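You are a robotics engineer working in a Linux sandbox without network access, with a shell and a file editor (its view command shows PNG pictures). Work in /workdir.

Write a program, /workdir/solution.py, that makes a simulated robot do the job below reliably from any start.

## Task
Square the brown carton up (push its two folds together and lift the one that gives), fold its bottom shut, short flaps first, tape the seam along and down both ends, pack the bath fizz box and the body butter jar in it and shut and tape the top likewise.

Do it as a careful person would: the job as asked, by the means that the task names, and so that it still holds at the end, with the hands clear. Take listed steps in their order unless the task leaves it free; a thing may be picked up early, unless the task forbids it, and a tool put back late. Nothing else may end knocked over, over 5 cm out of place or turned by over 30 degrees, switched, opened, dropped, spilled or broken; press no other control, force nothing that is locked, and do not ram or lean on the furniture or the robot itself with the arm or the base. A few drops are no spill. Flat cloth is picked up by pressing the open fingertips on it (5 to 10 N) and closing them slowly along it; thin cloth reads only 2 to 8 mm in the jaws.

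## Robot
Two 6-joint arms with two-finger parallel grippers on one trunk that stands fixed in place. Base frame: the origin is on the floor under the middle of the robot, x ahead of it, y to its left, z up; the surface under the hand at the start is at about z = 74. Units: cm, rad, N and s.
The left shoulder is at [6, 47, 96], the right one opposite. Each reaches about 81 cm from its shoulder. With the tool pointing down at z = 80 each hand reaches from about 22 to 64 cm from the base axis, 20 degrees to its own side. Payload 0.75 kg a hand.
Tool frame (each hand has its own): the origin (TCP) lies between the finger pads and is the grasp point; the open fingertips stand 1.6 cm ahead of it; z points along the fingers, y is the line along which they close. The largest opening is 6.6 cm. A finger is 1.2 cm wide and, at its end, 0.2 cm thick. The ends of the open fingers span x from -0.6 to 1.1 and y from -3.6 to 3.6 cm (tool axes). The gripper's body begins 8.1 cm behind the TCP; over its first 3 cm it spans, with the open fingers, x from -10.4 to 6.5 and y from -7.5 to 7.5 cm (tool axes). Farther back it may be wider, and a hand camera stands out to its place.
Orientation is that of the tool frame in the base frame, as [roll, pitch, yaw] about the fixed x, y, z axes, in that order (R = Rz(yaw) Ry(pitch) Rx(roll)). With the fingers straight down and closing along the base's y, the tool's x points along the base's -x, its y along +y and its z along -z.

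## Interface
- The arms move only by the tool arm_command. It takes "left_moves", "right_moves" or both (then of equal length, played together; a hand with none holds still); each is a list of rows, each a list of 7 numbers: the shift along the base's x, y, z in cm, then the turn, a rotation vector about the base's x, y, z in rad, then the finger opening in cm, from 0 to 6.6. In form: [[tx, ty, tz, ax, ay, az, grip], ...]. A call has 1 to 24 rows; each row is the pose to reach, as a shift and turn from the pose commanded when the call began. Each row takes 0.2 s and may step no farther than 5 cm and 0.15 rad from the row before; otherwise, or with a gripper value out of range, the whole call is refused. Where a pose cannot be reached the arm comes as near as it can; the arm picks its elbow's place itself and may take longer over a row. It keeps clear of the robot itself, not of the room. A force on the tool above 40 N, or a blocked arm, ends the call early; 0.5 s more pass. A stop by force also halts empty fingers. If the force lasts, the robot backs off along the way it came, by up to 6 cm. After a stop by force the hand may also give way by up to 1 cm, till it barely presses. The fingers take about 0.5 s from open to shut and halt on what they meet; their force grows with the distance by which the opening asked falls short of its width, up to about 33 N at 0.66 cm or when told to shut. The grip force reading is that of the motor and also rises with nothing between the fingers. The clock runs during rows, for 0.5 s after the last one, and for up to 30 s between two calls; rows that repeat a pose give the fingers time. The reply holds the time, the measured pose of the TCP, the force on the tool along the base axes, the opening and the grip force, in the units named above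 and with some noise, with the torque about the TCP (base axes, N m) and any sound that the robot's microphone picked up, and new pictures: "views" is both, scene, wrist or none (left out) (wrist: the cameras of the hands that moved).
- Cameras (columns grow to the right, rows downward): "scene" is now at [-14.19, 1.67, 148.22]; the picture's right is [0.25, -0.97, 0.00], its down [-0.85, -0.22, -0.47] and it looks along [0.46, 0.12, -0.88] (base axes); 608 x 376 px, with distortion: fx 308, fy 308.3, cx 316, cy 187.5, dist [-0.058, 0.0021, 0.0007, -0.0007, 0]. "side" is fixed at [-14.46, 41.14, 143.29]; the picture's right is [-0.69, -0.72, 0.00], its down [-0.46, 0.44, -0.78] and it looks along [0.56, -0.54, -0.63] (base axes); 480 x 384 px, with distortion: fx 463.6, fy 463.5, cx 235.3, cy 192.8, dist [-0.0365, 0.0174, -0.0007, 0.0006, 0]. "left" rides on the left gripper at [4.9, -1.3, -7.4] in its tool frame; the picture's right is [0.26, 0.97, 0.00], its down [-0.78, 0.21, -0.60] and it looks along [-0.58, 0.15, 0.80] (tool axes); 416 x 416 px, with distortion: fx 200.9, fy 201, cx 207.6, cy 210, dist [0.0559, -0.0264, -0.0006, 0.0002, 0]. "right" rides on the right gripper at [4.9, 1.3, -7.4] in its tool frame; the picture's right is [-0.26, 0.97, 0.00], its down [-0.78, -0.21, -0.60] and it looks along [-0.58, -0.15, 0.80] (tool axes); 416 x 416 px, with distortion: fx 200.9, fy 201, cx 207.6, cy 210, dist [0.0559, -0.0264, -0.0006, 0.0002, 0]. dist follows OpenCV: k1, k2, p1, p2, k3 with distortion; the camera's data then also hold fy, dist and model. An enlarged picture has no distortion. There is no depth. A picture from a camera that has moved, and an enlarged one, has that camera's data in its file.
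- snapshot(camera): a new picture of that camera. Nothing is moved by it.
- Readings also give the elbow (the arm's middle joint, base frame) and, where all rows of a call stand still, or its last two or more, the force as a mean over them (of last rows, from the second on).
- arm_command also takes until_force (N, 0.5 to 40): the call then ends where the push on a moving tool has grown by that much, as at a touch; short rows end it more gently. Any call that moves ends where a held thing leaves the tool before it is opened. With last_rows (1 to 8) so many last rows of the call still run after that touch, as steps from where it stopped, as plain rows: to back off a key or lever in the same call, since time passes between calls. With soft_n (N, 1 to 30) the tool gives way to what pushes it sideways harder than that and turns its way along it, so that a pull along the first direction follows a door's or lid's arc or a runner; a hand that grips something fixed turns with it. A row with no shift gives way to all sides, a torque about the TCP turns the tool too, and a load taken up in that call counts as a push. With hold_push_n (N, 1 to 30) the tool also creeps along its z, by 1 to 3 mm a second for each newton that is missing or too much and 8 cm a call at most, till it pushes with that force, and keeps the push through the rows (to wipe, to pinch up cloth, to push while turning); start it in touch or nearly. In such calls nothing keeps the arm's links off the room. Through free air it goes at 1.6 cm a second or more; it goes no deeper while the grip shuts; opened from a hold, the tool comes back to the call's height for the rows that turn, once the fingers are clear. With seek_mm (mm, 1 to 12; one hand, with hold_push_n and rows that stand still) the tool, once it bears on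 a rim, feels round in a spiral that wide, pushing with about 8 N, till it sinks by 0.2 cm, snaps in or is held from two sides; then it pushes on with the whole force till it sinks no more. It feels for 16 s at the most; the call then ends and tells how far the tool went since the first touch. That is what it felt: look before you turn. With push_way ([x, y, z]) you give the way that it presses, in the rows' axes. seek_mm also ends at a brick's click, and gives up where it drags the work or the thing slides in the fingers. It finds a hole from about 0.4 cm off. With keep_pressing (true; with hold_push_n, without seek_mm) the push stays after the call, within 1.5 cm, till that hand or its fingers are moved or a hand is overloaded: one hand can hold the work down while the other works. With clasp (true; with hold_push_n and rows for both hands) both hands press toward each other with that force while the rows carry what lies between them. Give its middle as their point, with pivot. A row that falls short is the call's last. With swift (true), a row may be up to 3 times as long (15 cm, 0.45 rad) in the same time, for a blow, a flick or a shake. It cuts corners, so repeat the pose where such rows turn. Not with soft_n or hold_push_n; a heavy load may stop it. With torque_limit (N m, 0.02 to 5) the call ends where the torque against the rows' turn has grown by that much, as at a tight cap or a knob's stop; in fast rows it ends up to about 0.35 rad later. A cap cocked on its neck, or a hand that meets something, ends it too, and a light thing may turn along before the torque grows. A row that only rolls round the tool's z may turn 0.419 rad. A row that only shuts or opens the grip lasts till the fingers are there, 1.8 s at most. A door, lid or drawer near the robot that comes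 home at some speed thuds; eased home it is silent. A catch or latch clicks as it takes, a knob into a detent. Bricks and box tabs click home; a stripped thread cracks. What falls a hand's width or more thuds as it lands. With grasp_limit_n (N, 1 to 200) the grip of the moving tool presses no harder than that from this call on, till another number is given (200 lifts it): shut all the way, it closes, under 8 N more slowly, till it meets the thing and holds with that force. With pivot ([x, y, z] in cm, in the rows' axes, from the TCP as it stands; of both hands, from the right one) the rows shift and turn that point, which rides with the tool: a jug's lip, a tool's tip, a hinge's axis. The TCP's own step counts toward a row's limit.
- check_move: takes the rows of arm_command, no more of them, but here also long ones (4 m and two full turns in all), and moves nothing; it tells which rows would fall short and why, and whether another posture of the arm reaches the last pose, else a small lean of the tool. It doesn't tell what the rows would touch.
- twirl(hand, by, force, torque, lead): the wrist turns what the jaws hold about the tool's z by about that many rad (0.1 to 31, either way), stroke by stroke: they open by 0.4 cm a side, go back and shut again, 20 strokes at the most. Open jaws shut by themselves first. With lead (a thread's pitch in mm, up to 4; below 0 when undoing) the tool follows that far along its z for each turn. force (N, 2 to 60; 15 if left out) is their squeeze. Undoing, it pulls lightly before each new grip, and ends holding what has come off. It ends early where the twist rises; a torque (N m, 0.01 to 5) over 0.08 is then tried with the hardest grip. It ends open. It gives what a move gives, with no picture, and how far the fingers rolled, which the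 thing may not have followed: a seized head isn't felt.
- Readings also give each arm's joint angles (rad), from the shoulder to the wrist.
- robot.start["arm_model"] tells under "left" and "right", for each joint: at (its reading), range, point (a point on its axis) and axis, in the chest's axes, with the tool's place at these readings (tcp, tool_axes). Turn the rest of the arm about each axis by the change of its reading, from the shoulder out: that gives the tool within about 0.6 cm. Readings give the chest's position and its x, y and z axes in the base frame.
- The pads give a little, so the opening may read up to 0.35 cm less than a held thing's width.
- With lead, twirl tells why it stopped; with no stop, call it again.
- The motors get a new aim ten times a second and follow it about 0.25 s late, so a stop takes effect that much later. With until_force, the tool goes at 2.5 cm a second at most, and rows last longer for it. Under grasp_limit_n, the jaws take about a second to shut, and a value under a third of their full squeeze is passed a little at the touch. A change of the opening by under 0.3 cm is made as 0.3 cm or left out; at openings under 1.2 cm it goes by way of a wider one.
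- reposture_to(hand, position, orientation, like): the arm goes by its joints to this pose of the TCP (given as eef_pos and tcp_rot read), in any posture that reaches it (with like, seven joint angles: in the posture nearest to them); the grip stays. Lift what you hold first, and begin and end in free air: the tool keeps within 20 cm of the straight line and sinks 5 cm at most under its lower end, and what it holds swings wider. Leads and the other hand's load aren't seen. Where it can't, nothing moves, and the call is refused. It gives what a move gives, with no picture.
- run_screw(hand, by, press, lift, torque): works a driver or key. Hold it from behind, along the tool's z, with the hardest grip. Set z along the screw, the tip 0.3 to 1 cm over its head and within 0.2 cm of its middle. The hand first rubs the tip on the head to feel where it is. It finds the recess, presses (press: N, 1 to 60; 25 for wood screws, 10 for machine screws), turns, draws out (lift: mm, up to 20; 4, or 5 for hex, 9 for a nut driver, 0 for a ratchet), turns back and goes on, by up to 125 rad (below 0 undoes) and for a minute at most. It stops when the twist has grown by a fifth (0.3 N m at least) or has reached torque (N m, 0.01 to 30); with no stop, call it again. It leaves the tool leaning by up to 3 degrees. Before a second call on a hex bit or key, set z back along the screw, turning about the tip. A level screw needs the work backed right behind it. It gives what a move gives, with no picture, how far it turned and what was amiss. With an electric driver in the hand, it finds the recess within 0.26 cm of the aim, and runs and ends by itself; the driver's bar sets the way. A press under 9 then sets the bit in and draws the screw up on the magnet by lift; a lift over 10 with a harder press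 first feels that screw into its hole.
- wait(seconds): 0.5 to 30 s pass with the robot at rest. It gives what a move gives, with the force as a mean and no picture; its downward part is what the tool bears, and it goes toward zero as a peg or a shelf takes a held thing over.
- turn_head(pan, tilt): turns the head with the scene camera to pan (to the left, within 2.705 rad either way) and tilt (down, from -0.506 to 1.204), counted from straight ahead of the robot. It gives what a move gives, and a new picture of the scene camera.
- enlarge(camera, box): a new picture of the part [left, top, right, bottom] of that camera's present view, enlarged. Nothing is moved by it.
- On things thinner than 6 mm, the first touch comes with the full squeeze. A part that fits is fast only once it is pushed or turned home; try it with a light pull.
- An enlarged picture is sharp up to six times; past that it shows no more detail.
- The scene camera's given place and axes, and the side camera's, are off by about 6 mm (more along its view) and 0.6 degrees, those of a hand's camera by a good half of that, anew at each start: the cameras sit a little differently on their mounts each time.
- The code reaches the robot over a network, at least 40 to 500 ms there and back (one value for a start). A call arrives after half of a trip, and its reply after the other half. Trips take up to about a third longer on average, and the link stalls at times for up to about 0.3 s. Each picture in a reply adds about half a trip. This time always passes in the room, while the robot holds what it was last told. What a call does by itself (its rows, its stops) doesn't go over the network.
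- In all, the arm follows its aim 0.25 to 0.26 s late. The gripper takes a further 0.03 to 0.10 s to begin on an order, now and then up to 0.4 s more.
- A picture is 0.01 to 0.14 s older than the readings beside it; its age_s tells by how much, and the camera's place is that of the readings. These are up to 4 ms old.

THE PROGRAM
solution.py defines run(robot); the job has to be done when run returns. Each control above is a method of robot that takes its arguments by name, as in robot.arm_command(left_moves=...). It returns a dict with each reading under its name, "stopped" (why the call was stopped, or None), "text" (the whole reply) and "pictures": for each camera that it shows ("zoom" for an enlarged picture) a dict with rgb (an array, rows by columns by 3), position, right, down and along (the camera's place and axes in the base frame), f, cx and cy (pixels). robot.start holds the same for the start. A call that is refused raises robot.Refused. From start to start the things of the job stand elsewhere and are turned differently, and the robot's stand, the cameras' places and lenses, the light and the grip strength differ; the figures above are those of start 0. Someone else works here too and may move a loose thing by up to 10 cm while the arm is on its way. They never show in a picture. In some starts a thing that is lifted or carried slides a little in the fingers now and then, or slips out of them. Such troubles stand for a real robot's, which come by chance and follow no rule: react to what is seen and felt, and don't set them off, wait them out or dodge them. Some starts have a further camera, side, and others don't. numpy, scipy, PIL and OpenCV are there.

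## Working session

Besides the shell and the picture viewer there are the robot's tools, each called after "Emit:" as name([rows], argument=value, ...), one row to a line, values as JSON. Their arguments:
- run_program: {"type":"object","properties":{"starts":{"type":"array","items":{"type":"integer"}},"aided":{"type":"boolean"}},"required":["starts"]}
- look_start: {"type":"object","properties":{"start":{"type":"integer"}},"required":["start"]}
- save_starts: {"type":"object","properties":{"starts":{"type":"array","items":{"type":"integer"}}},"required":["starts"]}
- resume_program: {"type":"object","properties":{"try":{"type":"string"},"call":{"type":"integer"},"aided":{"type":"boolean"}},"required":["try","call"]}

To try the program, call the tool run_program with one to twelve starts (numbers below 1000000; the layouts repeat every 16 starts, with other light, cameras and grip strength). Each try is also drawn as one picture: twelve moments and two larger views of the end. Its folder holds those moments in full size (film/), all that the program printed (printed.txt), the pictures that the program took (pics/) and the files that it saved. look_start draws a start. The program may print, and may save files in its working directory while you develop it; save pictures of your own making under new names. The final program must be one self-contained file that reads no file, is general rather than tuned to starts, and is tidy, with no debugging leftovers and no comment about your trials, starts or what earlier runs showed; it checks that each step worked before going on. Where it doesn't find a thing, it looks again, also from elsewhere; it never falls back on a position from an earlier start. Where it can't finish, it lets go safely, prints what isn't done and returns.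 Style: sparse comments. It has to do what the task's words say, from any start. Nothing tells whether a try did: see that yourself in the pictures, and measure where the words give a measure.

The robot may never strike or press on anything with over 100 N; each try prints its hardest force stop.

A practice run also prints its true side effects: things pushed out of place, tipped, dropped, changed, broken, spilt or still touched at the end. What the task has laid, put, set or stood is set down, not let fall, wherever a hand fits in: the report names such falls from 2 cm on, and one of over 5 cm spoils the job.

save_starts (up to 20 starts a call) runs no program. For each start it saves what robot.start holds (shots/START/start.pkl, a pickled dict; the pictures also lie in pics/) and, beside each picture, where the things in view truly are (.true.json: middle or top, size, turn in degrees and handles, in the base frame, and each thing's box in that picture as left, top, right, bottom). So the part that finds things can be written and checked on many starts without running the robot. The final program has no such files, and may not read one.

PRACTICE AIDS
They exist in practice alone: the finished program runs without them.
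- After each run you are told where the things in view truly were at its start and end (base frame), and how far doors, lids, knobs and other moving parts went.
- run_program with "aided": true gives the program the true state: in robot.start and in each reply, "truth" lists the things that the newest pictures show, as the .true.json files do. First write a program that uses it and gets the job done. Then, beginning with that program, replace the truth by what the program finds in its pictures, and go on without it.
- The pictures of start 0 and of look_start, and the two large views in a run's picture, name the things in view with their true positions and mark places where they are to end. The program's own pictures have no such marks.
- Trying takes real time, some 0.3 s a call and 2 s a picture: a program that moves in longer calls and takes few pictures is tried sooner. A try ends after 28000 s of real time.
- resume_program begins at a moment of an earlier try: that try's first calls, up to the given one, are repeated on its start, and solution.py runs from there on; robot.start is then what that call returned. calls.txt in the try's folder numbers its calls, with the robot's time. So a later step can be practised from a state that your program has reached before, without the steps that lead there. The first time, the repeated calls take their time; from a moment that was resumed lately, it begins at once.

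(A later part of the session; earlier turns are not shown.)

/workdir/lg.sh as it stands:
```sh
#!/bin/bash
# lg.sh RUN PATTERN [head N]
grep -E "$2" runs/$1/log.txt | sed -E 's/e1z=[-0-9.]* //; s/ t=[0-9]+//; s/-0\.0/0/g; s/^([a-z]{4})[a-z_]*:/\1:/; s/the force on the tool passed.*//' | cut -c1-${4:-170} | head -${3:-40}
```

```bash
cd /workdir && cat dev/job.py
```

```text
BEND = {'left': 1, 'right': -1}
PARK = {'left': (vec(28, 20, 107), DOWN, 6.6),
        'right': (vec(28, -29, 107), frame(turn(X, 20) @ -Z, x=X), 6.6)}
ASIDE = (vec(30, -50, 106), *PARK['right'][1:])


def tip_at(p, R, grip=None):
    return p - TIP * R[:, 2], R, grip


def raised(pose, by):
    return pose[0] + by * Z, *pose[1:]


def inward(h, yaw, tilt):
    """A hand that leans away from the middle, with its small camera outside."""
    return turn(Z, yaw) @ frame(turn(X, -SIDE[h] * tilt) @ -Z, x=SIDE[h] * Y)


def swept(angle, r, off):
    """Inward and upward place of a point r along a flap and `off` outside it."""
    a = np.radians(angle)
    return r * np.sin(a) - off * np.cos(a), r * np.cos(a) + off * np.sin(a)


def on_long_flap(c, h, angle, tilt, r=5.6, off=0.4, u=0.0):
    side = SIDE[h]
    inside, up = swept(angle, r, off)
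    return tip_at(c.at(u, side * (7.7 - inside), 0.4 + up), frame(turn(c.U, -side * tilt) @ -Z, x=-side * c.V), 0)


def on_end(c, h, u, v, up, opening=6.6, lean=25):
    """Fingers spread along the carton, with the one nearer to the robot at u, v, up."""
    side = SIDE[h]
    M = turn(c.U, -12 if h == 'left' else 24) @ turn(c.V, -side * lean)
    return tip_at(c.at(u, v, up) + M @ c.U * opening / 2, frame(M @ -Z, x=M @ c.V * -side), opening)


def on_far_flap(c, angle):
    inside, up = swept(angle, np.interp(angle, (30, 100), (5.9, 4.6)), 0.3)
    inside += np.interp(angle, (0, 15, 45, 75), (0, 0.8, 0.8, 0))
    return on_end(c, 'right', 10.68 - inside, -0.5, up, np.interp(angle, (15, 60), (1, 5.6)),
                  np.interp(angle, (0, 60), (12, 25)))


def on_near_flap(c, angle):
    inside, up = swept(angle, 5.9, 0.3)
    return on_end(c, 'left', inside - 10.68, np.interp(angle, (0, 60), (0.5, 2.5)), up)


def on_last_flap(c, angle, r=None):
    """The open left hand ends with a fingertip on each long flap."""
    inside, up = swept(angle, r or np.interp(angle, (-50, 30, 90), (6.2, 5.6, 4.3)), 0.3)
    M = turn(c.U, -np.interp(angle, (-60, 0, 75), (32, 20, 0))) @ turn(c.V, -np.interp(angle, (0, 80), (0, 30)))
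    return tip_at(c.at(-6.5, 7.7 - inside, 0.4 + up) - 3.3 * M @ c.V, frame(M @ -Z, x=M @ -c.U), 6.6)


class Job:
    def __init__(self, robot):
        self.rig = Rig(robot)
        self.eyes = Eyes(self.rig)
        self.carton = None
        self.span = None
        self.held = None

    def both(self, *steps, **options):
        self.rig.move({h: [step[h] for step in steps] for h in steps[0]}, **options)
        if self.rig.read['stopped']:
            raise Stopped(self.rig.read['stopped'])

    def path(self, h, *poses, **options):
        self.both(*[{h: pose} for pose in poses], **options)

    def fly(self, poses):
        """Through free air; an arm that ends far off has lost its commanded pose."""
        for _ in range(2):
            self.both(poses, free=True, speed=20, spin=0.65)
            lost = [h for h in poses if np.linalg.norm(self.rig.lag(h)) > 1.2]
            if not lost:
                return
            for h in lost:
                self.rig.repose(h)

    def pause(self, seconds):
        self.rig.take(self.rig.robot.wait(seconds=seconds))

    def park(self, *hands):
        self.fly({h: PARK[h] for h in hands or HANDS})

    def pinch(self, across):
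        """How far the two hands are held apart against their aims."""
        return (self.rig.lag('left') - self.rig.lag('right')) @ across

    def squeeze(self, hands, across, first, last, force):
        """Brings the hands together step by step; the gap at which they press, or None."""
        for gap in np.arange(first, last, -0.2):
            self.both(hands(gap), speed=2)
            pinch = self.pinch(across)
            if pinch > force / 10 or pinch > 0.3 and (self.rig.force('left') - self.rig.force('right')) @ across > 2 * force:
                return gap

    def touch_down(self, hands):
        """The heights, as they are read, at which the fingertips meet the table."""
        rig, height, floor = self.rig, dict.fromkeys(HANDS, 1.5), {}
        while len(floor) < 2:
            before = {h: rig.tip(h)[2] for h in HANDS if h not in floor}
            for h in before:
                height[h] -= 0.25
            self.both(hands(height), speed=2)
            floor.update({h: rig.tip(h)[2] - TABLE for h, z in before.items()
                          if z - rig.tip(h)[2] < 0.05 and rig.lag(h)[2] > 0.2 or height[h] < -1.5})
        return floor

    def look(self, flaps=None):
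        guess = replace(self.carton, flaps=flaps) if flaps else self.carton
        self.carton = self.eyes.carton(guess)
        return self.carton

    def survey(self):
        for h in HANDS:
            self.rig.repose(h)
        self.rig.swing({'right': ASIDE}, -1, speed=20, spin=0.65)
        self.park('left')
        self.eyes.calibrate()
        box, jar, (p, R) = self.eyes.good('box'), self.eyes.good('jar'), self.eyes.gun()
        goods = min(jar.top[1] - 2.9, box.top[1] - np.abs(heading(box.yaw))[:2] @ (2.4, 6.3))
        self.span = (p + R @ vec(12.9, 2.6, 0))[1] + 5.4, goods

    def drag(self, flat, goal, angle):
        """Slides and turns the flat carton under two fingertips."""
        across = heading(90 - angle / 2)
        reach = 1 / np.max(np.abs(turn(Z, -flat.yaw) @ across)[:2] / (13, 8.5))

        def hands(k, z):
            mid, arm = flat.mid + (goal - flat.mid) * k, turn(Z, angle * k) @ across * reach
            return {h: tip_at(mid + s * arm + z * Z, inward(h, 0, 22), 0) for h, s in SIDE.items()}

        self.fly(hands(0, 12))
        self.both(hands(0, 2.5))
        press = dict(hold_push_n=4, push_way=[0, 0, -1])
        self.both(*[hands(0, 2.5)] * 10, **press)
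        self.both(*[hands(k, 2.5) for k in np.linspace(0, 1, 7)[1:]], speed=7, **press)
        self.both(hands(1, 6), speed=6)
        for h in HANDS:
            self.rig.repose(h)
        self.both(hands(1, 14), speed=20)
        self.park()

    def arrange(self):
        """Brings the flat carton between the hands, with a fold toward each."""
        right, left = self.span
        low, high = right + 22.5, left - 30
        goal = vec(34, min(max(low, -10), high) if low < high else (low + high) / 2, TABLE)
        middle = vec(38.5, (left + right) / 2, TABLE)
        for _ in range(6):
            flat = self.eyes.flat()
            angle = wrap(-90 - flat.yaw)
            if abs(angle) < 7 and np.all(np.abs(flat.mid - goal)[:2] < (3, 1.5)):
                return flat
            if abs(angle) > 35 and np.linalg.norm(flat.mid - middle) > 3:
                self.drag(flat, middle, 0)
            else:
                self.drag(flat, goal if abs(angle) < 110 else middle, np.clip(angle, -100, 100))
        raise Trouble('the flat carton does not slide into place')

    def lift_fold(self, flat, rise):
        """Pushes the folds together, level with their creases, and lifts the right one. True if it gave."""
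        rig, yaw = self.rig, flat.yaw + 90
        V = heading(yaw + 90)

        def folds(y, height, up=0.0):
            return {h: tip_at(flat.mid + SIDE[h] * y * V + (height[h] + up * (h == 'right')) * Z, inward(h, yaw, 22), 0)
                    for h in HANDS}

        def apart():
            return np.linalg.norm(rig.tip('left') - rig.tip('right'))

        high, low = dict.fromkeys(HANDS, 12), dict.fromkeys(HANDS, 1.75)
        self.fly(folds(20.2, high))
        self.both(folds(20.2, low))
        rig.settle(*HANDS)
        floor = self.touch_down(lambda height: folds(20.2, height))
        self.both(folds(19.9, {h: z + 0.4 for h, z in floor.items()}, 0.3), folds(19.2, floor, rise), speed=2)
        pushed = y = self.squeeze(lambda y: folds(y, floor, rise), V, 18.6, 16.3, 20)
        if pushed:
            flat_span, pinch = apart(), self.pinch(V)
            for up, share in ((1.5, 1), (3, 1), (4.3, 0.9), (5.4, 0.8), (6.4, 0.6)):
                y -= np.clip((pinch * share - self.pinch(V)) / 2, 0, 0.5) + up / 50
                self.both(folds(y, floor, rise + up), speed=2.5)
            if 0.55 < flat_span - apart() < 2.2:
                return True
            self.both(folds(pushed + 0.4, floor, rise + 0.5), speed=3)
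        self.both(folds(20, low), folds(20, high), speed=8)
        self.park()
        return False

    def bend_square(self, flat):
        """Carries the two folds on till the carton is past square, and lays it on a short wall."""
        rig, yaw = self.rig, flat.yaw + 90
        V, goal = heading(yaw + 90), vec(34.5, -7, TABLE)

        def folds(corner, rise, k):
            r, s = np.radians([rise, corner - rise])
            long, short = 21 * (V * np.cos(r) + Z * np.sin(r)), 15 * (Z * np.sin(s) - V * np.cos(s))
            foot = flat.mid + (goal - flat.mid) * k - V * ((long + short) @ V / 2)
            tilts = np.interp(rise, (10, 65, 90), (22, 40, 40)), np.interp(rise, (30, 65, 80), (22, 34, 52))
            hands = {h: inward(h, yaw, tilt) for h, tilt in zip(HANDS, tilts)}
            under = turn(heading(yaw), -min(tilts[0], 90 - rise)) @ -Z * np.interp(rise, (0, 15, 45, 62), (0, 0.7, 1, 2.2))
            return {h: tip_at(foot + end + 0.6 * R[:, 0] + SIDE[h] * V * corner / 400, R, 0)
                    for (h, R), end in zip(hands.items(), (long + under, short))}

        off = {h: rig.pos(h) - pose[0] for h, pose in folds(27, 0, 0).items()}

        def carry(corner, rise, k=1.0, inside=0.1):
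            self.both({h: (p + off[h] - SIDE[h] * inside * V, R, 0) for h, (p, R, _) in folds(corner, rise, k).items()},
                      speed=5)
            for h in HANDS:
                if np.linalg.norm(rig.force(h)) > 20:
                    off[h] += 0.6 * (rig.lag(h) - V * (rig.lag(h) @ V))

        for corner in (35, 45, 56, 68, 80, 92, 104, 114, 122, 127, 131, 135, 139):
            rise = np.interp(corner, (27, 60, 135), (0, 20, 67))
            carry(corner, rise, np.interp(corner, (45, 114), (0, 1)), np.interp(corner, (35, 60), (0.4, 0.1)))
            if corner > 120 and self.pinch(V) > 1.0:
                break
        self.pause(10)
        for corner, rise in ((120, 68), (110, 71), (103, 76), (99, 82), (96, 87), (95, 92)):
            carry(corner, rise)
        left, right = (rig.arm[h].p for h in HANDS)
        self.both({'left': (left + 6 * V, None, None), 'right': (right - 4 * V + 2 * Z, None, None)}, speed=4)
        self.both({'left': (left + 9 * V + 8 * Z, None, None), 'right': (right - 7 * V + 24 * Z, None, None)}, speed=20)
        self.park()
        return Carton(goal, yaw, LYING, 5)

    def square_up(self):
        for rise in (0.4, 0.25, 0.55, 0.4, 0.1, 0.3):
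            flat = self.arrange()
            if self.lift_fold(flat, rise):
                self.carton = self.eyes.carton(self.bend_square(flat))
                if self.carton:
                    return
        raise Trouble('the carton does not open')

    def roll_over(self, goal, grasp, thumb, lean, force):
        """Clasps the long walls and turns the carton to the goal; a shut hand serves as a pivot."""
        rig, start = self.rig, self.look()
        angle = goal.roll - start.roll
        outline = np.array([(u, 0, z) for u in (-11.9 if start.roll == LYING else -4.5, 11.9) for z in (-10.85, 10.85)])

        def hands(k, lift, gap, skew=0.0):
            A = turn(Z, start.yaw + (goal.yaw - start.yaw) * k)
            Q = A @ turn(Y, start.roll + angle * k)
            mid = start.mid + (goal.mid - start.mid) * k + (lift - (outline @ Q[2]).min()) * Z + Q @ grasp
            poses = {}
            for h in HANDS:
                pivot = h == 'left' and angle > 90
                x = -Z if pivot else A @ turn(Y, thumb + angle * k) @ Z
                out, t = SIDE[h] * A @ Y, np.radians(np.interp(k, (0, 0.1, 0.85, 1), lean[h]))
                poses[h] = tip_at(mid + out * (7.87 + gap + 0.6 * abs(np.sin(t))) + SIDE[h] * skew / 2 * A @ X,
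                                  frame(x * np.sin(t) - out * np.cos(t), x=x), 0 if pivot else 6.6)
            return poses

        above = hands(0, 14, 7)
        rig.swing({'left': above['left']}, -1, speed=20, spin=0.65)
        self.fly({'right': above['right']})
        self.both(hands(0, 0, 3.5))
        rig.settle(*HANDS)
        self.both(hands(0, 0, 1.2), speed=4)
        gap = self.squeeze(lambda gap: hands(0, 0, gap), start.V, 0.4, -3, force)
        if gap is None:
            raise Trouble('the carton is not between the hands')
        self.both(hands(0, 3, gap), speed=4)
        for ks in np.linspace(0, 1, angle // 10 + 1)[1:].reshape(-1, 3):
            self.both(*[hands(k, 3, gap) for k in ks], speed=8)
        self.both(hands(1, 0.3, gap), speed=3)
        self.carton, skew = goal, 0.0
        for _ in range(4 if start.roll == LYING else 0):
            if abs(self.look().skew) < 1.2:
                break
            skew += np.radians(self.carton.skew) * 15
            self.both(hands(1, 0.3, gap, skew), speed=2)
        self.both(hands(1, -0.1, gap, skew), hands(1, -0.1, 3, skew), speed=3)
        self.both(hands(1, 16, 7), speed=20)
        rig.swing({'left': PARK['left']}, 1, speed=20, spin=0.65)
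        self.park('right')
        self.look()

    def stand_up(self):
        self.roll_over(Carton(vec(32.5, -6, TABLE), -14, BOTTOM_UP), vec(-2, 0, 3.5), 90,
                       {'left': (0, 0, 0, 0), 'right': (0, 0, 0, 0)}, 11)

    def turn_over(self):
        goal = Carton(vec(38, np.clip(self.span[1] - 14, -6, -3), TABLE), -15, TOP_UP)
        self.roll_over(goal, vec(1, 0, 0), 17, {'left': (30, 25, 25, 48), 'right': (-12, -9, 15, 20)}, 19)

    def splay(self):
        """Bends the long flaps outward, so that they stay out of the way."""
        c = self.look()

        def hands(angle, up=0.0):
            return {h: raised(on_long_flap(c, h, angle, 22, off=-0.6), up) for h in HANDS}

        self.fly(hands(20, 7))
        self.both(hands(20))
        self.rig.settle(*HANDS)
        self.both(*map(hands, range(0, -106, -15)), speed=7)
        self.both(hands(-80), hands(-50, 1), hands(-50, 9), speed=12)
        self.park()
        self.look((-50, -50, 0, 0))

    def fold(self):
        """Shuts the short flaps, then the long ones, and keeps them down with the left hand."""
        rig, c = self.rig, self.look()
        ready = {'left': on_end(c, 'left', -13, -0.5, 0.3), 'right': on_end(c, 'right', 12.7, -0.5, 5.9, 1, 12)}
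        self.fly({'left': on_end(c, 'left', -13, 3, 13), 'right': on_end(c, 'right', 12.7, -4, 11, 1, 12)})
        self.both(ready)
        rig.settle(*HANDS)
        self.path('left', on_end(c, 'left', -11, -0.5, 0), speed=4)
        self.path('right', *[on_far_flap(c, a) for a in (0, 15, 30, 45, 60, 75, 90, 100)], speed=5)
        self.path('left', on_end(c, 'left', -11.8, -0.5, 1), on_end(c, 'left', -11.8, 0.5, 5.9), speed=8)
        self.path('left', *[on_near_flap(c, a) for a in range(0, 91, 15)], speed=5)
        self.path('left', *[on_end(c, 'left', u, 2.5, up) for u, up in ((-3.6, -0.9), (-2.4, -2), (-1.4, -3))], speed=4)
        self.path('right', on_end(c, 'right', 7, -1, 3, 5.6), on_end(c, 'right', 9, -6, 10, 5.6), speed=8)
        self.path('right', raised(on_long_flap(c, 'right', -70, 40, r=11, u=3), 6))
        c = self.look((-50, -50, 93, 103))
        self.path('right', on_long_flap(c, 'right', -85, 40, r=9.5, u=3))
        rig.settle('right')
        self.path('right', *[on_long_flap(c, 'right', a, 40, u=3) for a in range(-75, 91, 15)], speed=6)
        self.path('left', on_end(c, 'left', -2, 2.5, 0), on_end(c, 'left', -3, 4, 9), speed=8)
        self.fly({'left': raised(on_last_flap(c, -62, r=10), 6)})
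        c = self.look((-50, 85, 90, 90))
        self.path('left', on_last_flap(c, -75, r=9.5))
        self.path('left', *[on_last_flap(c, a) for a in range(-75, 91, 15)], speed=6)
        self.path('left', raised(on_last_flap(c, 90), -1), speed=3)
        self.path('right', raised(on_long_flap(c, 'right', 90, 40, u=3), 3),
                  raised(on_long_flap(c, 'right', 60, 40, u=3), 10), speed=10)
        self.fly({'right': ASIDE})
        self.look((90, 90, 90, 90))

    def gauge(self):
        """Measures how the gun sits in the right hand."""
        p, R = self.rig.pos('right'), self.rig.rot('right')
        seen = self.eyes.gun((p + R @ self.held[0], R @ self.held[1]))
        self.held = R.T @ (seen[0] - p), R.T @ seen[1]

    def take_gun(self):
        rig = self.rig
        origin, G = self.eyes.gun()
        grasp = (origin + G @ vec(4.3, 0, -0.2), G @ frame(turn(X, 12) @ -Z, x=X), 6.0)
        self.fly({'right': raised(grasp, 18)})
        self.path('right', raised(grasp, 6))
        rig.settle('right')
        self.path('right', grasp, speed=6)
        rig.go('right', grip=0)
        self.pause(0.5)
        self.gun_place = grasp
        sag = turn(X, 180) @ turn(Y, 14)
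        self.held = vec(0, 0, 1.4) - sag @ vec(4.3, 0, -1.7), sag
        rig.shift('right', 8 * Z, speed=6)
        rig.shift('right', vec(-3, 0, 16), speed=10)
        self.gauge()

    def return_gun(self):
        p, R, _ = self.gun_place
        self.fly({'right': (p + vec(-3, 0, 28), R, 0)})
        self.rig.go('right', p + 8 * Z)
        self.rig.go('right', p + 0.2 * Z, speed=4)
        self.rig.go('right', grip=6.6)
        self.rig.shift('right', 14 * Z)
        self.park()

    def tape(self):
        """Runs the gun up the far end, along the seam and down the near end, and cuts the tape."""
        rig, c = self.rig, self.look()

        def roller(u, up, lean, v=0.0, bank=0.0):
            R = turn(Z, c.yaw) @ turn(X, bank) @ turn(Y, 90 - lean) @ turn(X, 90) @ self.held[1].T
            return c.at(u, v, up) - R @ (self.held[0] + self.held[1] @ ROLLER), R, 0

        def run(*points, speed=3):
            return self.path('right', *[roller(*point) for point in points], speed=speed)

        def steady(u, up):
            return tip_at(c.at(u, 5.3, up), turn(c.U, -40) @ frame(turn(c.V, 5) @ -Z, x=-c.U), 0)

        clear = 98 - c.at(0, 0, 0)[2]
        rig.shift('right', 6 * Z)
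        self.fly({'right': roller(12, clear, 0, -20)})
        run((14.5, 4, -10, -12), (14.5, -4.5, -10), speed=10)
        rig.settle('right')
        self.gauge()
        run((13.5, -4.5, -10), (9.5, -4.5, -10))
        run((9.5, -2, -10), (10.3, 0.3, -10))
        run((10.5, 0.9, -10), (9.5, 0.9, -8), speed=2)
        run((2, 0.8, 0), speed=4)
        rig.shift('left', 3 * Z, speed=6)
        self.path('left', tip_at(c.at(-6, 3, 4), frame(turn(c.V, -10) @ -Z, x=-c.U), 0), steady(-5, 4), steady(1, 3))
        self.path('left', steady(1, -0.8), speed=4)
        run((-9, 0.8, 5), (-11, 1, 3), (-13, 1.2, 3), speed=4)
        bank = max(0, np.degrees(np.arcsin(self.held[1][2, 0])) - 5)
        run((-13.5, 1.5, 3, 0, bank), (-14.5, 1.8, 35, 0, bank), (-15, 2, 53), speed=5)
        self.gauge()
        run((-13.2, 0.6, 53))
        self.gauge()
        run((-13, 0.6, 53), (-10.6, 0.2, 53), speed=2)
        run((-10.6, -2, 53))
        run((-10.6, -4, 53))
        run((-11.3, -4.5, 40))
        run((-14, -3, 36))
        run((-15, 4, 35), speed=6)
        self.path('left', steady(1, 3), raised(steady(1, 3), 6))
        self.park('left')
        run((-10, clear - 5, 35, -4, bank), (4, clear, 0, -18, bank), speed=14)
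        self.gauge()

    def pack(self, name, tilt, off, u, v, slide):
        """Sets a thing down in the carton with the left hand, which leans back by `tilt`."""
        rig = self.rig
        c, good = self.look(), self.eyes.good(name)
        away = unit((good.top - rig.arm['left'].shoulder) * (1, 1, 0))
        d = turn(Z, 60) @ away if name == 'jar' else heading(good.yaw) * np.sign(heading(good.yaw) @ away)

        def leaning(way):
            return frame(way * np.sin(np.radians(tilt)) - Z * np.cos(np.radians(tilt)), x=-way)

        p = good.top - 0.6 * Z + off * d
        self.fly({'left': (p + 16 * Z, leaning(d), 6.6)})
        rig.go('left', p + 5 * Z)
        rig.settle('left')
        self.eyes.wrist(name)
        rig.go('left', p, speed=5)
        rig.go('left', grip=0, grasp_limit_n=12)
        self.pause(0.5)
        rig.go('left', vec(p[0], p[1], 95), speed=10)

        def inside(du, dv, up):
            return c.at(u + off + du, v + dv, up - 8.3 + good.height), leaning(c.U), None

        self.path('left', inside(0, 4 - v, 16))
        rig.settle('left')
        self.path('left', inside(0, 0, 6), speed=8)
        self.path('left', inside(0, 0, 0.3), inside(slide, 0, 0), speed=4)
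        rig.go('left', grip=min(6.6, rig.opening('left') + 1.2), grasp_limit_n=200)
        self.path('left', inside(0, 0, 6), speed=6)
        self.path('left', inside(-1, 4 - v, 16))
        self.park('left')

    def pack_box(self):
        self.pack('box', 18, 1.8, -2.4, -2.3, -0.8)

    def pack_jar(self):
        self.pack('jar', 30, 0, 6.3, 2, 0.3)


STEPS = ['survey', 'square_up', 'stand_up', 'splay', 'fold', 'take_gun', 'tape', 'return_gun', 'turn_over',
         'splay', 'pack_box', 'pack_jar', 'fold', 'take_gun', 'tape', 'return_gun']
```

```bash
cd /workdir && ls runs | tail -20 && ./lg.sh 052_start6 "bend_sq|lift|sque" 45
```

```text
046_start12
046_start13
046_start14
046_start6
046_start7
046_start8
047_start7
048_start7
049_start12
050_start0
050_start6
050_start7
050_start8
051_start6
051_start7
051_start8
052_start14
052_start6
052_start7
052_start8
lift:13 c=34.7,-22.4,74.6 y-1 th=2 | l 34.8,-2.1,85.8 e=-0.1,0.0,-0.2 F=-9,13,0 | r 34.6,-42.5,86.1 e=0.1,0.0,0.1 F=2,0,6 
lift:14 c=34.7,-22.4,74.6 y-1 th=2 | l 34.5,-2.1,75.6 e=-0.3,0.0,-0.2 F=3,-3,5 | r 34.6,-42.6,75.9 e=0.1,0,0.2 F=2,-1,4 
lift:15 c=34.7,-22.4,74.6 y-1 th=2 | l 34.7,-2.2,75.6 e=-0.2,0,-0.2 F=-9,12,4 | r 34.6,-42.6,75.7 e=0.1,0,-0.1 F=4,-2,4 
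lift:17 c=34.7,-22.4,74.6 y-1 th=2 | l 35.1,-3.0,74.8 e=0.3,0.2,0 F=-10,17,7 | r 34.6,-41.5,74.5 e=0.0,0.1,-0.2 F=5,-2,5 
sque:3 c=34.7,-22.3,74.7 y-1 th=2 | l 35.2,-3.5,74.8 e=0.4,0.3,0 F=-10,17,6 | r 34.6,-41.0,74.4 e=0.0,-0.1,-0.2 F=2,-4,3 
sque:3 c=34.7,-22.4,74.7 y-1 th=2 | l 35.3,-3.5,74.8 e=0.4,0.4,0 F=-11,21,9 | r 34.6,-41.1,74.4 e=0.1,-0.3,-0.2 F=2,-7,3 
sque:3 c=34.7,-22.4,74.7 y-1 th=2 | l 35.4,-3.5,74.8 e=0.5,0.6,0.0 F=-12,25,10 | r 34.7,-41.1,74.4 e=0.1,-0.6,-0.2 F=5,-10,3 
sque:3 c=34.7,-22.4,74.7 y-2 th=2 | l 35.4,-3.6,74.8 e=0.6,0.8,0.0 F=-12,27,11 | r 34.8,-41.2,74.4 e=0.2,-0.8,-0.2 F=4,-13,3 
sque:3 c=34.7,-22.5,74.6 y-2 th=2 | l 35.5,-3.6,74.8 e=0.6,0.9,0 F=-14,32,14 | r 34.9,-41.2,74.4 e=0.3,-1.0,-0.3 F=5,-16,3 
lift:23 c=34.5,-22.5,75.4 y-3 th=7 | l 35.6,-3.7,74.8 e=0.7,0.9,0 F=-12,30,13 | r 34.9,-41.0,76.1 e=0.3,-0.9,0 F=8,-13,-7 
lift:23 c=34.5,-22.4,76.1 y-3 th=14 | l 35.6,-3.8,74.8 e=0.8,0.9,0 F=-12,30,13 | r 34.9,-40.8,77.7 e=0.3,-0.8,0.1 F=6,-14,-6 
lift:23 c=34.5,-22.4,76.8 y-3 th=19 | l 35.7,-3.9,74.8 e=0.8,0.9,0 F=-9,25,13 | r 34.9,-40.5,79.0 e=0.4,-0.6,0.1 F=-2,-9,-7 
lift:23 c=34.6,-22.4,77.4 y-3 th=23 | l 35.8,-4.1,74.8 e=0.9,0.9,0 F=-8,24,11 | r 35.0,-40.3,80.1 e=0.4,-0.5,0.1 F=1,-7,-6 
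lift:23 c=34.6,-22.5,77.9 y-3 th=28 | l 35.8,-4.4,74.8 e=0.9,0.7,0 F=-9,22,8 | r 34.9,-40.1,81.2 e=0.3,-0.4,0.1 F=-3,-6,-8 
bend:26 c=34.8,-22.4,78.7 y-3 th=32 | l 35.9,-4.5,75.5 e=0.1,0.6,-0.8 F=-2,5,-8 | r 35.2,-39.8,82.1 e=0.3,-0.3,0.2 F=-2,-6,-7 
bend:26 c=34.9,-22.4,80.2 y-3 th=43 | l 36.2,-4.9,77.7 e=0.4,0.5,-0.6 F=-0,5,-8 | r 35.1,-39.4,82.9 e=0.2,-0.2,0.2 F=-2,-3,-9 
bend:26 c=34.9,-20.2,81.9 y-3 th=55 | l 36.0,-3.3,80.2 e=0.3,0.3,-0.3 F=11,-13,-4 | r 35.2,-36.5,83.9 e=0.3,-0.2,0.2 F=-2,-6,-4 
bend:26 c=34.8,-17.6,83.7 y-3 th=67 | l 36.0,-1.6,82.9 e=0.3,0.2,0 F=12,-12,-4 | r 35.1,-33.0,84.8 e=0.2,-0.2,0.2 F=-1,-5,-4 
bend:26 c=34.9,-15.0,85.3 y-4 th=80 | l 36.2,-0.1,85.5 e=0.5,0.2,0.2 F=10,-10,-2 | r 35.1,-29.3,85.5 e=0.3,-0.2,0.2 F=-8,-10,5 
bend:26 c=34.7,-12.4,86.9 y-4 th=92 | l 36.0,1.2,87.9 e=0.3,0.1,0.4 F=10,-9,-1 | r 35.1,-25.3,86.3 e=0.3,-0.2,0.2 F=-8,-9,6 
bend:26 c=34.8,-9.8,88.2 y-4 th=105 | l 35.9,2.2,89.6 e=0.3,0.0,0.3 F=10,-11,-2 | r 35.4,-21.3,87.2 e=0.6,-0.3,0.4 F=-8,-14,13 
bend:26 c=35.0,-7.7,89.2 y-3 th=118 | l 35.7,2.8,90.6 e=0.2,0.0,0.2 F=11,-10,-2 | r 35.7,-17.5,88.3 e=0.6,0,0.8 F=-8,-12,12 
bend:26 c=35.0,-7.5,89.8 y-3 th=126 | l 35.8,1.8,91.4 e=0.2,0.2,0.5 F=-11,16,7 | r 35.8,-16.3,88.7 e=0.6,0.1,0.8 F=-6,-10,13 
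bend:26 c=35.1,-7.5,90.2 y-4 th=132 | l 35.9,1.1,92.0 e=0.2,0.2,0.5 F=-11,16,6 | r 35.8,-15.6,89.0 e=0.6,0.1,0.8 F=-5,-10,12 
bend:26 c=35.1,-7.5,90.4 y-4 th=135 | l 35.9,0.7,92.3 e=0.1,0.3,0.1 F=-12,16,4 | r 35.8,-15.2,89.1 e=0.7,0,0.8 F=-10,-16,13 
bend:26 c=35.5,-7.4,90.4 y-6 th=135 | l 36.6,0.8,92.4 e=0.7,0.8,-0.2 F=-10,22,2 | r 36.0,-15.0,89.1 e=0.4,-0.5,0.2 F=-13,-17,11 
bend:31 c=35.5,-7.1,90.2 y-7 th=133 | l 36.3,1.5,92.8 e=0.0,0,0.2 F=10,-10,-4 | r 36.0,-15.2,88.9 e=0.2,0.9,2.0 F=-3,-3,31 
bend:31 c=35.9,-7.2,90.0 y-7 th=124 | l 36.5,2.3,93.0 e=0.1,0.0,0.1 F=-4,7,-0 | r 36.1,-16.2,87.6 e=0,0.0,0.0 F=-4,-6,-0  STOP row 2 (right hand): 
    self.carton = self.eyes.carton(self.bend_square(flat))
  File "solution.py", line 651, in bend_square
```

```bash
cd /workdir && ./lg.sh 052_start7 "bend_sq" 30; echo; ./lg.sh 050_start0 "bend_sq" 30
```

```text
bend:26 c=34.8,-7.1,79.2 y-1 th=37 | l 35.3,9.5,75.2 e=0.1,0.5,-0.5 F=-1,6,-9 | r 35.0,-24.3,81.9 e=0.2,-0.3,0.0 F=-2,-6,-8 
bend:26 c=34.8,-7.2,80.6 y-1 th=47 | l 35.4,9.0,77.3 e=0.2,0.4,-0.3 F=1,6,-8 | r 35.0,-23.9,82.8 e=0.2,-0.3,0 F=-2,-6,-8 
bend:26 c=34.8,-7.1,82.1 y-1 th=57 | l 35.3,8.5,79.4 e=0.1,0.4,-0.3 F=8,-6,-8 | r 35.0,-23.3,83.7 e=0.2,-0.2,0.0 F=-1,-4,-8 
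bend:26 c=34.9,-7.2,84.0 y-2 th=71 | l 35.5,7.5,82.2 e=0.3,0.1,0 F=1,2,-7 | r 35.0,-22.4,84.7 e=0.2,-0.2,0.1 F=-2,-5,-7 
bend:26 c=34.8,-7.0,85.7 y-2 th=84 | l 35.5,6.4,84.6 e=0.2,0.1,0.0 F=-1,3,-7 | r 34.9,-21.1,85.6 e=0.1,0,0.2 F=-2,-4,-8 
bend:26 c=34.7,-7.0,87.2 y-3 th=96 | l 35.4,5.1,86.7 e=0.2,0.1,0.0 F=0,2,-8 | r 34.8,-19.7,86.4 e=0,0.0,0.2 F=0,-4,-6 
bend:26 c=34.8,-6.9,88.4 y-2 th=109 | l 35.3,3.7,88.5 e=0.1,0.1,0 F=1,1,-7 | r 35.1,-18.0,87.2 e=0.3,0.1,0.4 F=-8,-8,2 
bend:26 c=34.9,-6.9,89.4 y-3 th=120 | l 35.4,2.3,89.7 e=0.2,0.2,0.1 F=-8,13,4 | r 35.2,-16.7,87.4 e=0.4,0.1,0.0 F=-9,-9,1 
bend:26 c=35.0,-7.0,89.8 y-3 th=129 | l 35.5,1.1,90.3 e=0.3,0.1,0.0 F=-7,12,4 | r 35.0,-15.6,87.6 e=0.2,0.1,-0.1 F=-8,-8,2 
bend:26 c=35.1,-7.0,90.1 y-4 th=134 | l 35.6,0.4,90.6 e=0.4,0.2,0.0 F=-7,12,3 | r 35.0,-15.0,87.8 e=0.2,0.0,-0.1 F=-8,-8,2 
bend:26 c=35.2,-7.1,90.2 y-5 th=135 | l 35.9,0.1,90.8 e=0.7,0.4,-0.1 F=-8,19,2 | r 35.2,-14.8,87.5 e=0.3,-0.4,-0.5 F=-8,-15,0 
bend:26 c=35.4,-7.1,90.2 y-8 th=135 | l 36.5,0,91.0 e=0.9,0.8,-0.2 F=-8,20,3 | r 35.1,-14.7,87.3 e=0.3,-0.9,-0.9 F=1,-11,4 
bend:31 c=35.3,-7.3,90.0 y-5 th=127 | l 36.1,0.8,91.2 e=-0.1,0,-0.1 F=10,-11,-2 | r 34.9,-15.5,85.8 e=0.1,-0.1,-0.3 F=2,1,6 
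bend:31 c=35.3,-7.5,89.6 y-5 th=118 | l 36.1,1.7,91.5 e=0.0,0.0,0 F=9,-11,-3 | r 34.9,-16.2,83.5 e=0.1,-0.1,-0.2 F=2,2,4 
bend:31 c=35.2,-7.9,89.2 y-4 th=112 | l 36.1,1.9,91.9 e=-0.1,0.1,-0.1 F=4,-4,-7 | r 34.8,-16.0,80.8 e=0.0,-0.1,-0.1 F=2,1,4 
bend:31 c=35.2,-8.4,88.9 y-4 th=108 | l 36.2,1.4,92.6 e=0.0,0,0.2 F=-2,6,-4 | r 35.0,-15.4,78.4 e=0.2,-0.1,-0.1 F=-9,-3,6 
bend:31 c=35.2,-8.9,88.6 y-2 th=106 | l 36.3,1.0,92.9 e=0.1,0.1,0.3 F=-8,11,5 | r 35.2,-14.7,76.4 e=0.4,-0.1,-0.1 F=-7,-4,7 
bend:31 c=35.4,-9.2,88.5 y0 th=104 | l 36.7,0.8,92.9 e=0.6,0.5,0.3 F=-10,20,4 | r 36.0,-14.2,75.7 e=1.2,-0.4,0.8 F=-14,-27,22 
bend:33 c=36.1,1.5,81.7 y-5 th=76 | l 36.1,6.1,92.7 e=-0.1,-0.1,0.1 F=9,-9,-3 | r 34.7,-17.8,76.8 e=-0.1,0,-0.1 F=8,4,-10  heard=thud
bend:34 c=36.1,1.5,81.7 y-5 th=76 | l 36.2,9.3,100.9 e=0.0,0.0,0.3 F=-0,-1,-6 | r 34.7,-20.8,99.0 e=0,0,0.1 F=-2,1,-7 
bend:35 c=36.1,1.5,81.7 y-5 th=76 | l 28.0,20.0,105.9 e=0,0.1,0.5 F=1,-1,-7 | r 27.9,-28.6,105.9 e=-0.1,-0.1,0.4 F=0,0,-7 

bend:25 c=35.6,-14.3,78.1 y-0 th=24 | l 35.7,3.3,74.8 e=0.2,0.4,-0.7 F=-2,5,-9 | r 36.3,-31.8,81.4 e=0.5,-0.5,0.2 F=-1,-4,-8 
bend:25 c=35.6,-14.0,79.6 y0 th=29 | l 35.6,3.5,76.9 e=0.1,0.7,-0.7 F=8,-7,-7 | r 36.4,-31.3,82.5 e=0.4,-0.5,0.1 F=-1,-5,-8 
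bend:25 c=35.6,-13.0,81.5 y0 th=49 pitch=-2 | l 35.6,3.6,79.4 e=0.2,0.2,-0.4 F=8,-9,-7 | r 36.4,-29.4,83.6 e=0.4,-0.5,0.0 F=-1,-4,-7 
bend:25 c=35.5,-11.7,83.4 y1 th=64 | l 35.3,4.0,82.1 e=0.0,0.2,-0.3 F=8,-8,-6 | r 36.4,-27.0,84.8 e=0.4,-0.3,0.2 F=-0,-2,-8 
bend:25 c=35.4,-10.4,85.1 y1 th=77 | l 35.2,4.1,84.7 e=0.0,0.2,-0.1 F=9,-8,-5 | r 36.2,-24.7,85.6 e=0.3,-0.1,0.2 F=-8,-7,1 
bend:25 c=35.4,-9.3,86.5 y1 th=89 | l 35.2,4.0,87.0 e=0.1,0.2,0.0 F=9,-8,-5 | r 36.3,-22.4,86.1 e=0.4,-0.3,-0.1 F=-7,-8,3 
bend:25 c=35.3,-8.2,87.9 y2 th=101 | l 35.1,3.8,89.0 e=0.1,0.2,0.0 F=8,-9,-4 | r 36.3,-19.9,86.8 e=0.5,-0.3,0.0 F=-7,-7,3 
bend:25 c=35.3,-7.2,88.9 y3 th=112 | l 34.9,3.4,90.4 e=0,0.2,0.1 F=7,-8,-5 | r 36.5,-17.6,87.4 e=0.6,-0.3,0.1 F=-7,-9,4 
bend:25 c=35.5,-7.2,89.8 y3 th=121 | l 35.1,2.1,91.9 e=0.1,0,0.5 F=-6,7,-2 | r 36.6,-16.3,87.7 e=0.5,-0.1,0.0 F=-7,-9,4 
bend:25 c=35.6,-7.2,90.2 y4 th=126 | l 35.1,1.4,92.7 e=0.1,0,0.6 F=-8,11,-1 | r 36.9,-15.6,87.8 e=0.6,-0.1,-0.1 F=-9,-8,-0 
bend:25 c=35.7,-7.2,90.5 y6 th=130 | l 35.1,0.8,93.2 e=0.1,0,0.4 F=-8,10,-0 | r 37.0,-15.0,88.0 e=0.5,-0.1,0 F=-9,-7,1 
bend:25 c=35.8,-7.3,90.8 y7 th=133 pitch=-2 | l 35.1,0.3,93.5 e=0.0,0.0,0.2 F=-8,11,2 | r 37.3,-14.6,88.2 e=0.5,-0.3,0.0 F=1,-1,7 
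bend:30 c=35.7,-7.2,89.7 y5 th=119 | l 35.0,1.9,93.4 e=0,0.0,0 F=9,-10,-2 | r 37.3,-16.2,86.0 e=0.3,-0.3,-0.1 F=1,-0,6 
bend:30 c=35.8,-7.1,88.8 y5 th=109 | l 35.1,2.7,93.9 e=0.1,0.2,0.1 F=8,-9,-1 | r 37.3,-16.9,83.5 e=0.4,-0.4,-0.1 F=2,-2,6 
bend:30 c=35.8,-7.2,87.9 y5 th=103 | l 35.0,2.4,94.8 e=0.0,-0.1,0.4 F=0,0,-6 | r 37.3,-16.9,80.8 e=0.2,-0.4,-0.2 F=1,2,3 
bend:30 c=36.1,-7.1,87.0 y6 th=100 | l 35.2,1.8,95.2 e=0.1,-0.1,0.3 F=-8,10,0 | r 37.6,-16.2,78.5 e=0.6,-0.4,0 F=-6,-5,5 
bend:30 c=36.2,-7.0,86.1 y7 th=96 | l 35.1,1.1,95.5 e=0.1,-0.1,0.4 F=-7,10,1 | r 38.0,-15.4,76.3 e=0.6,-0.2,-0.2 F=-7,-7,5 
bend:30 c=36.3,-7.1,85.4 y9 th=96 | l 35.1,0.2,95.5 e=0.1,-0.2,0.3 F=-8,10,1 | r 38.2,-14.5,74.8 e=0.5,-0.2,-0.1 F=-6,-6,4 
bend:32 c=36.1,-6.8,84.9 y8 th=90 | l 34.9,6.4,95.2 e=-0.1,0.0,0 F=10,-10,0 | r 37.9,-18.5,76.9 e=0.2,-0.1,0 F=7,4,-9 
bend:33 c=36.1,-6.8,84.9 y8 th=90 | l 34.9,9.6,103.7 e=0,0.2,0.4 F=0,-1,-7 | r 38.2,-21.6,99.3 e=0.4,-0.3,0.3 F=1,1,-7 
bend:34 c=36.1,-6.8,84.9 y8 th=90 | l 28.0,20.0,106.0 e=-0.1,0.1,0.6 F=2,-1,-5 | r 27.9,-28.5,106.0 e=-0.1,-0.1,0.5 F=1,-0,-6 
```

```bash
cd /workdir && ./lg.sh 052_start14 "lift|sque" 30 | tail -12; tail -5 runs/052_start14/log.txt | cut -c1-200; python3 dev/lay.py 2>/dev/null | head -20
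```

```text
lift:23 c=34.1,-22.7,76.1 y-1 th=13 | l 34.7,-4.8,74.5 e=0.6,0.7,0.0 F=-10,24,10 | r 34.3,-40.7,77.3 e=0.2,-0.6,-0.1 F=6,-10,-8 
lift:23 c=34.1,-22.6,76.8 y-1 th=13 | l 34.7,-4.9,74.5 e=0.7,0.7,0.0 F=-10,23,9 | r 34.4,-40.6,78.8 e=0.3,-0.6,0.1 F=-2,-7,-9 
lift:23 c=34.3,-22.7,77.4 y-1 th=14 | l 34.9,-5.0,74.5 e=0.8,0.7,0.0 F=-12,25,10 | r 34.6,-40.6,79.9 e=0.5,-0.7,0.2 F=-2,-9,-9 
lift:23 c=34.3,-22.6,77.9 y-1 th=21 | l 34.9,-5.1,74.5 e=0.8,0.7,0.0 F=-8,22,7 | r 34.5,-40.2,80.9 e=0.4,-0.4,0.1 F=-1,-7,-9 
lift:26 c=34.2,-22.6,74.8 y-1 th=3 | l 34.7,-4.6,74.5 e=0.6,0.4,0.0 F=12,-13,-4 | r 34.0,-40.8,74.7 e=0,-0.2,-0.2 F=-3,-3,6 
lift:27 c=34.2,-22.6,74.8 y-1 th=3 | l 34.3,-2.8,86.0 e=0.2,0.0,0 F=0,-0,-7 | r 34.0,-42.9,86.0 e=0,-0.1,0.0 F=0,-1,-9 
lift:28 c=34.2,-22.6,74.8 y-1 th=3 | l 27.9,20.0,105.9 e=-0.1,0,0.5 F=7,-10,4 | r 27.9,-28.4,105.9 e=-0.1,0.0,0.4 F=2,1,-7 
lift:13 c=34.2,-22.6,74.8 y-1 th=3 | l 34.3,-2.6,86.0 e=-0.2,-0.2,0.0 F=-8,12,0 | r 34.1,-42.7,86.1 e=0.2,0.1,0.1 F=1,0,6 
lift:14 c=34.2,-22.6,74.8 y-1 th=3 | l 34.2,-2.2,75.5 e=-0.3,0.2,-0.2 F=1,-2,4 | r 34.0,-42.9,76.0 e=0.1,-0.1,0.3 F=4,-2,6 
lift:15 c=34.2,-22.6,74.8 y-1 th=3 | l 34.6,-2.1,75.5 e=0.1,0.3,-0.3 F=-9,11,4 | r 33.8,-42.7,75.5 e=-0.1,0.1,-0.3 F=-1,1,4 
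    if self.lift_fold(flat, rise):
  File "solution.py", line 605, in lift_fold
    ~~~~~~~~~^^^^^^^^^^^^^^^^^^^^^^^^
  File "solution.py", line 492, in both
    raise Stopped(self.rig.read['stopped'])
<run_path>.Stopped: stopped in row 1 (right hand): the force on the tool passed its limit at 51 N (the readings are from after the stop); the commanded pose is now the measured one

 0 carton 34,-11 -63 |  board 41,22 -88 | zz box 46,22 -85 | er jar 37,22 -88 | pe gun 41,-48 10 | eaflet 69,-14 -85 | 
 1 carton 37,4 2 |  board 42,30 -105 | zz box 47,29 -102 | er jar 38,32 -105 | pe gun none | eaflet none | 
 2 carton 34,-7 -97 |  board 41,19 -87 | zz box 46,19 -84 | er jar 36,19 -87 | pe gun 41,-48 10 | eaflet 72,-5 -105 | 
 3 carton 36,-13 -90 |  board 40,18 -90 | zz box 45,18 -87 | er jar 36,18 -90 | pe gun 41,-48 10 | eaflet none | 
 4 carton 31,-13 -90 |  board 35,18 -90 | zz box 40,18 -87 | er jar 31,18 -90 | pe gun none | eaflet none | 
 5 carton none |  board 40,26 -87 | zz box 45,26 -84 | er jar 36,26 -87 | pe gun none | eaflet 71,-1 -108 | 
 6 carton 36,-13 -96 |  board 35,16 -171 | zz box 36,11 -168 | er jar 34,20 -171 | pe gun none | eaflet 70,-20 -110 | 
 7 carton 36,8 -105 |  board 41,32 -86 | zz box 46,32 -83 | er jar 37,31 -86 | pe gun 41,-38 10 | eaflet 70,1 -85 | 
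 8 carton 38,-8 17 |  board 40,21 -95 | zz box 45,21 -92 | er jar 36,22 -95 | pe gun 41,-48 10 | eaflet none | 
 9 carton 40,-10 -92 |  board 42,15 -97 | zz box 47,14 -94 | er jar 38,16 -97 | pe gun none | eaflet 70,-12 -100 | 
10 carton 40,-1 -105 |  board 48,31 75 | zz box 43,32 78 | er jar 52,30 75 | pe gun none | eaflet none | 
11 carton 41,-9 -82 |  board 40,21 -90 | zz box 44,21 -87 | er jar 35,21 -90 | pe gun none | eaflet none | 
12 carton 35,-2 -87 |  board 42,24 -89 | zz box 46,25 -86 | er jar 37,24 -89 | pe gun none | eaflet none | 
13 carton 33,-10 -60 |  board 42,30 -14 | zz box 43,35 -11 | er jar 41,26 -14 | pe gun 41,-45 10 | eaflet none | 
14 carton 34,-15 -90 |  board 44,14 91 | zz box 39,14 94 | er jar 48,14 91 | pe gun none | eaflet none | 
15 carton 41,-13 -90 |  board 42,27 -122 | zz box 46,25 -119 | er jar 39,29 -122 | pe gun none | eaflet none | 
{'name': 'red tape gun', 'centre': [41.0, -48.0, 76.9], 'size': [30.7, 12.5, 5.8], 'yaw': 10.0, 'tilt': 0, 'foot_top_z': [74.0, 79.8], 'handles': [[32.1, -51.3, 76.9]], 'box': [296, 112, 400, 170]} {'name': 'carton leaflet', 'centre': [69.3, -14.0, 87.3], 'size': [42.0, 19.3, 26.5], 'yaw': -85.0, 'tilt': 0, 'foot_top_z': [74.0, 100.5], 'box': [62, 35, 249, 220]}
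```

```bash
cd /workdir && ./lg.sh 052_start14 "touch|lift:1[3-7]" 40 | cut -c1-175; ls runs/052_start14
```

```text
touc:7 c=34.1,-22.8,74.6 y-0 th=2 | l 34.0,-2.5,75.0 e=-0.1,0.1,-0.2 F=1,-3,4 | r 34.4,-43.0,75.2 e=0.3,0,0 F=-6,1,6 
touc:7 c=34.1,-22.8,74.6 y-0 th=2 | l 34.0,-2.4,74.7 e=-0.1,0.2,-0.3 F=1,-2,5 | r 34.3,-43.0,74.9 e=0.3,0,-0.1 F=-7,1,6 
touc:7 c=34.1,-22.8,74.6 y-0 th=2 | l 34.0,-2.3,74.5 e=-0.1,0.2,-0.2 F=-3,2,6 | r 34.3,-43.0,74.7 e=0.3,0.0,0 F=-8,0,6 
touc:7 c=34.1,-22.8,74.6 y-0 th=2 | l 33.9,-2.3,74.4 e=-0.2,0.3,-0.1 F=-7,11,7 | r 34.3,-43.0,74.4 e=0.2,0.0,-0.1 F=-7,1,7 
touc:7 c=34.1,-22.8,74.6 y-0 th=2 | l 33.9,-2.3,74.4 e=-0.1,0.2,0.2 F=-11,16,10 | r 34.2,-43.1,74.1 e=0.2,-0.1,-0.2 F=-8,2,6 
touc:7 c=34.1,-22.8,74.6 y-0 th=2 | l 34.1,-2.5,74.4 e=0.0,0.1,0.4 F=-8,10,11 | r 34.3,-43.1,74.0 e=0.2,-0.1,0 F=-10,2,14 
touc:7 c=34.1,-22.8,74.6 y-0 th=2 | l 34.1,-2.5,74.4 e=0.0,0.1,0.4 F=-9,12,11 | r 34.3,-43.1,74.0 e=0.2,-0.1,0.2 F=-12,2,20 
touc:7 c=34.2,-22.6,74.8 y-1 th=3 | l 34.7,-2.3,75.2 e=0.2,0.1,-0.1 F=-4,6,5 | r 33.6,-42.6,75.2 e=-0.3,0.2,-0.1 F=-2,0,5 
touc:7 c=34.2,-22.6,74.8 y-1 th=3 | l 34.9,-2.4,75.2 e=0.4,0,0.2 F=-2,3,4 | r 33.7,-42.7,74.8 e=-0.2,0.1,-0.2 F=-1,-0,4 
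touc:7 c=34.2,-22.6,74.8 y-1 th=3 | l 34.9,-2.3,74.8 e=0.4,0.0,0.0 F=-4,4,3 | r 33.8,-42.7,74.6 e=-0.1,0.1,-0.1 F=-0,0,6 
touc:7 c=34.2,-22.6,74.8 y-1 th=3 | l 34.8,-2.3,74.4 e=0.3,0.1,-0.1 F=-7,10,5 | r 33.7,-42.7,74.3 e=-0.2,0.1,-0.2 F=-4,1,6 
touc:7 c=34.2,-22.6,74.8 y-1 th=3 | l 34.9,-2.3,74.4 e=0.3,0.0,0.2 F=-4,8,8 | r 33.7,-42.7,74.0 e=-0.2,0.1,-0.2 F=-9,0,7 
touc:7 c=34.2,-22.6,74.8 y-1 th=3 | l 34.9,-2.4,74.4 e=0.4,0.0,0.4 F=-9,15,11 | r 33.7,-42.7,74.0 e=-0.2,0.1,0 F=-17,-2,22 
touc:7 c=34.2,-22.6,74.8 y-1 th=3 | l 34.9,-2.4,74.5 e=0.0,0.0,0.0 F=3,-6,-0 | r 33.6,-42.7,74.0 e=0,0.1,0.0 F=-5,-0,8  STOP row 1 (right hand): 
    floor = self.touch_down(lambda height: folds(20.2, height))
  File "solution.py", line 532, in touch_down
calls.txt
ck_0.pkl
film
film.png
img_000.png
img_001.png
img_002.png
img_003.png
img_004.png
img_005.png
img_006.png
img_007.png
img_008.png
img_009.png
img_010.png
img_011.png
log.txt
look_000.pkl
look_001.pkl
look_002.pkl
look_003.pkl
look_004.pkl
look_005.pkl
look_006.pkl
look_007.pkl
look_008.pkl
look_009.pkl
look_010.pkl
look_011.pkl
pics
printed.txt
solution.py
truth.jsonl
```

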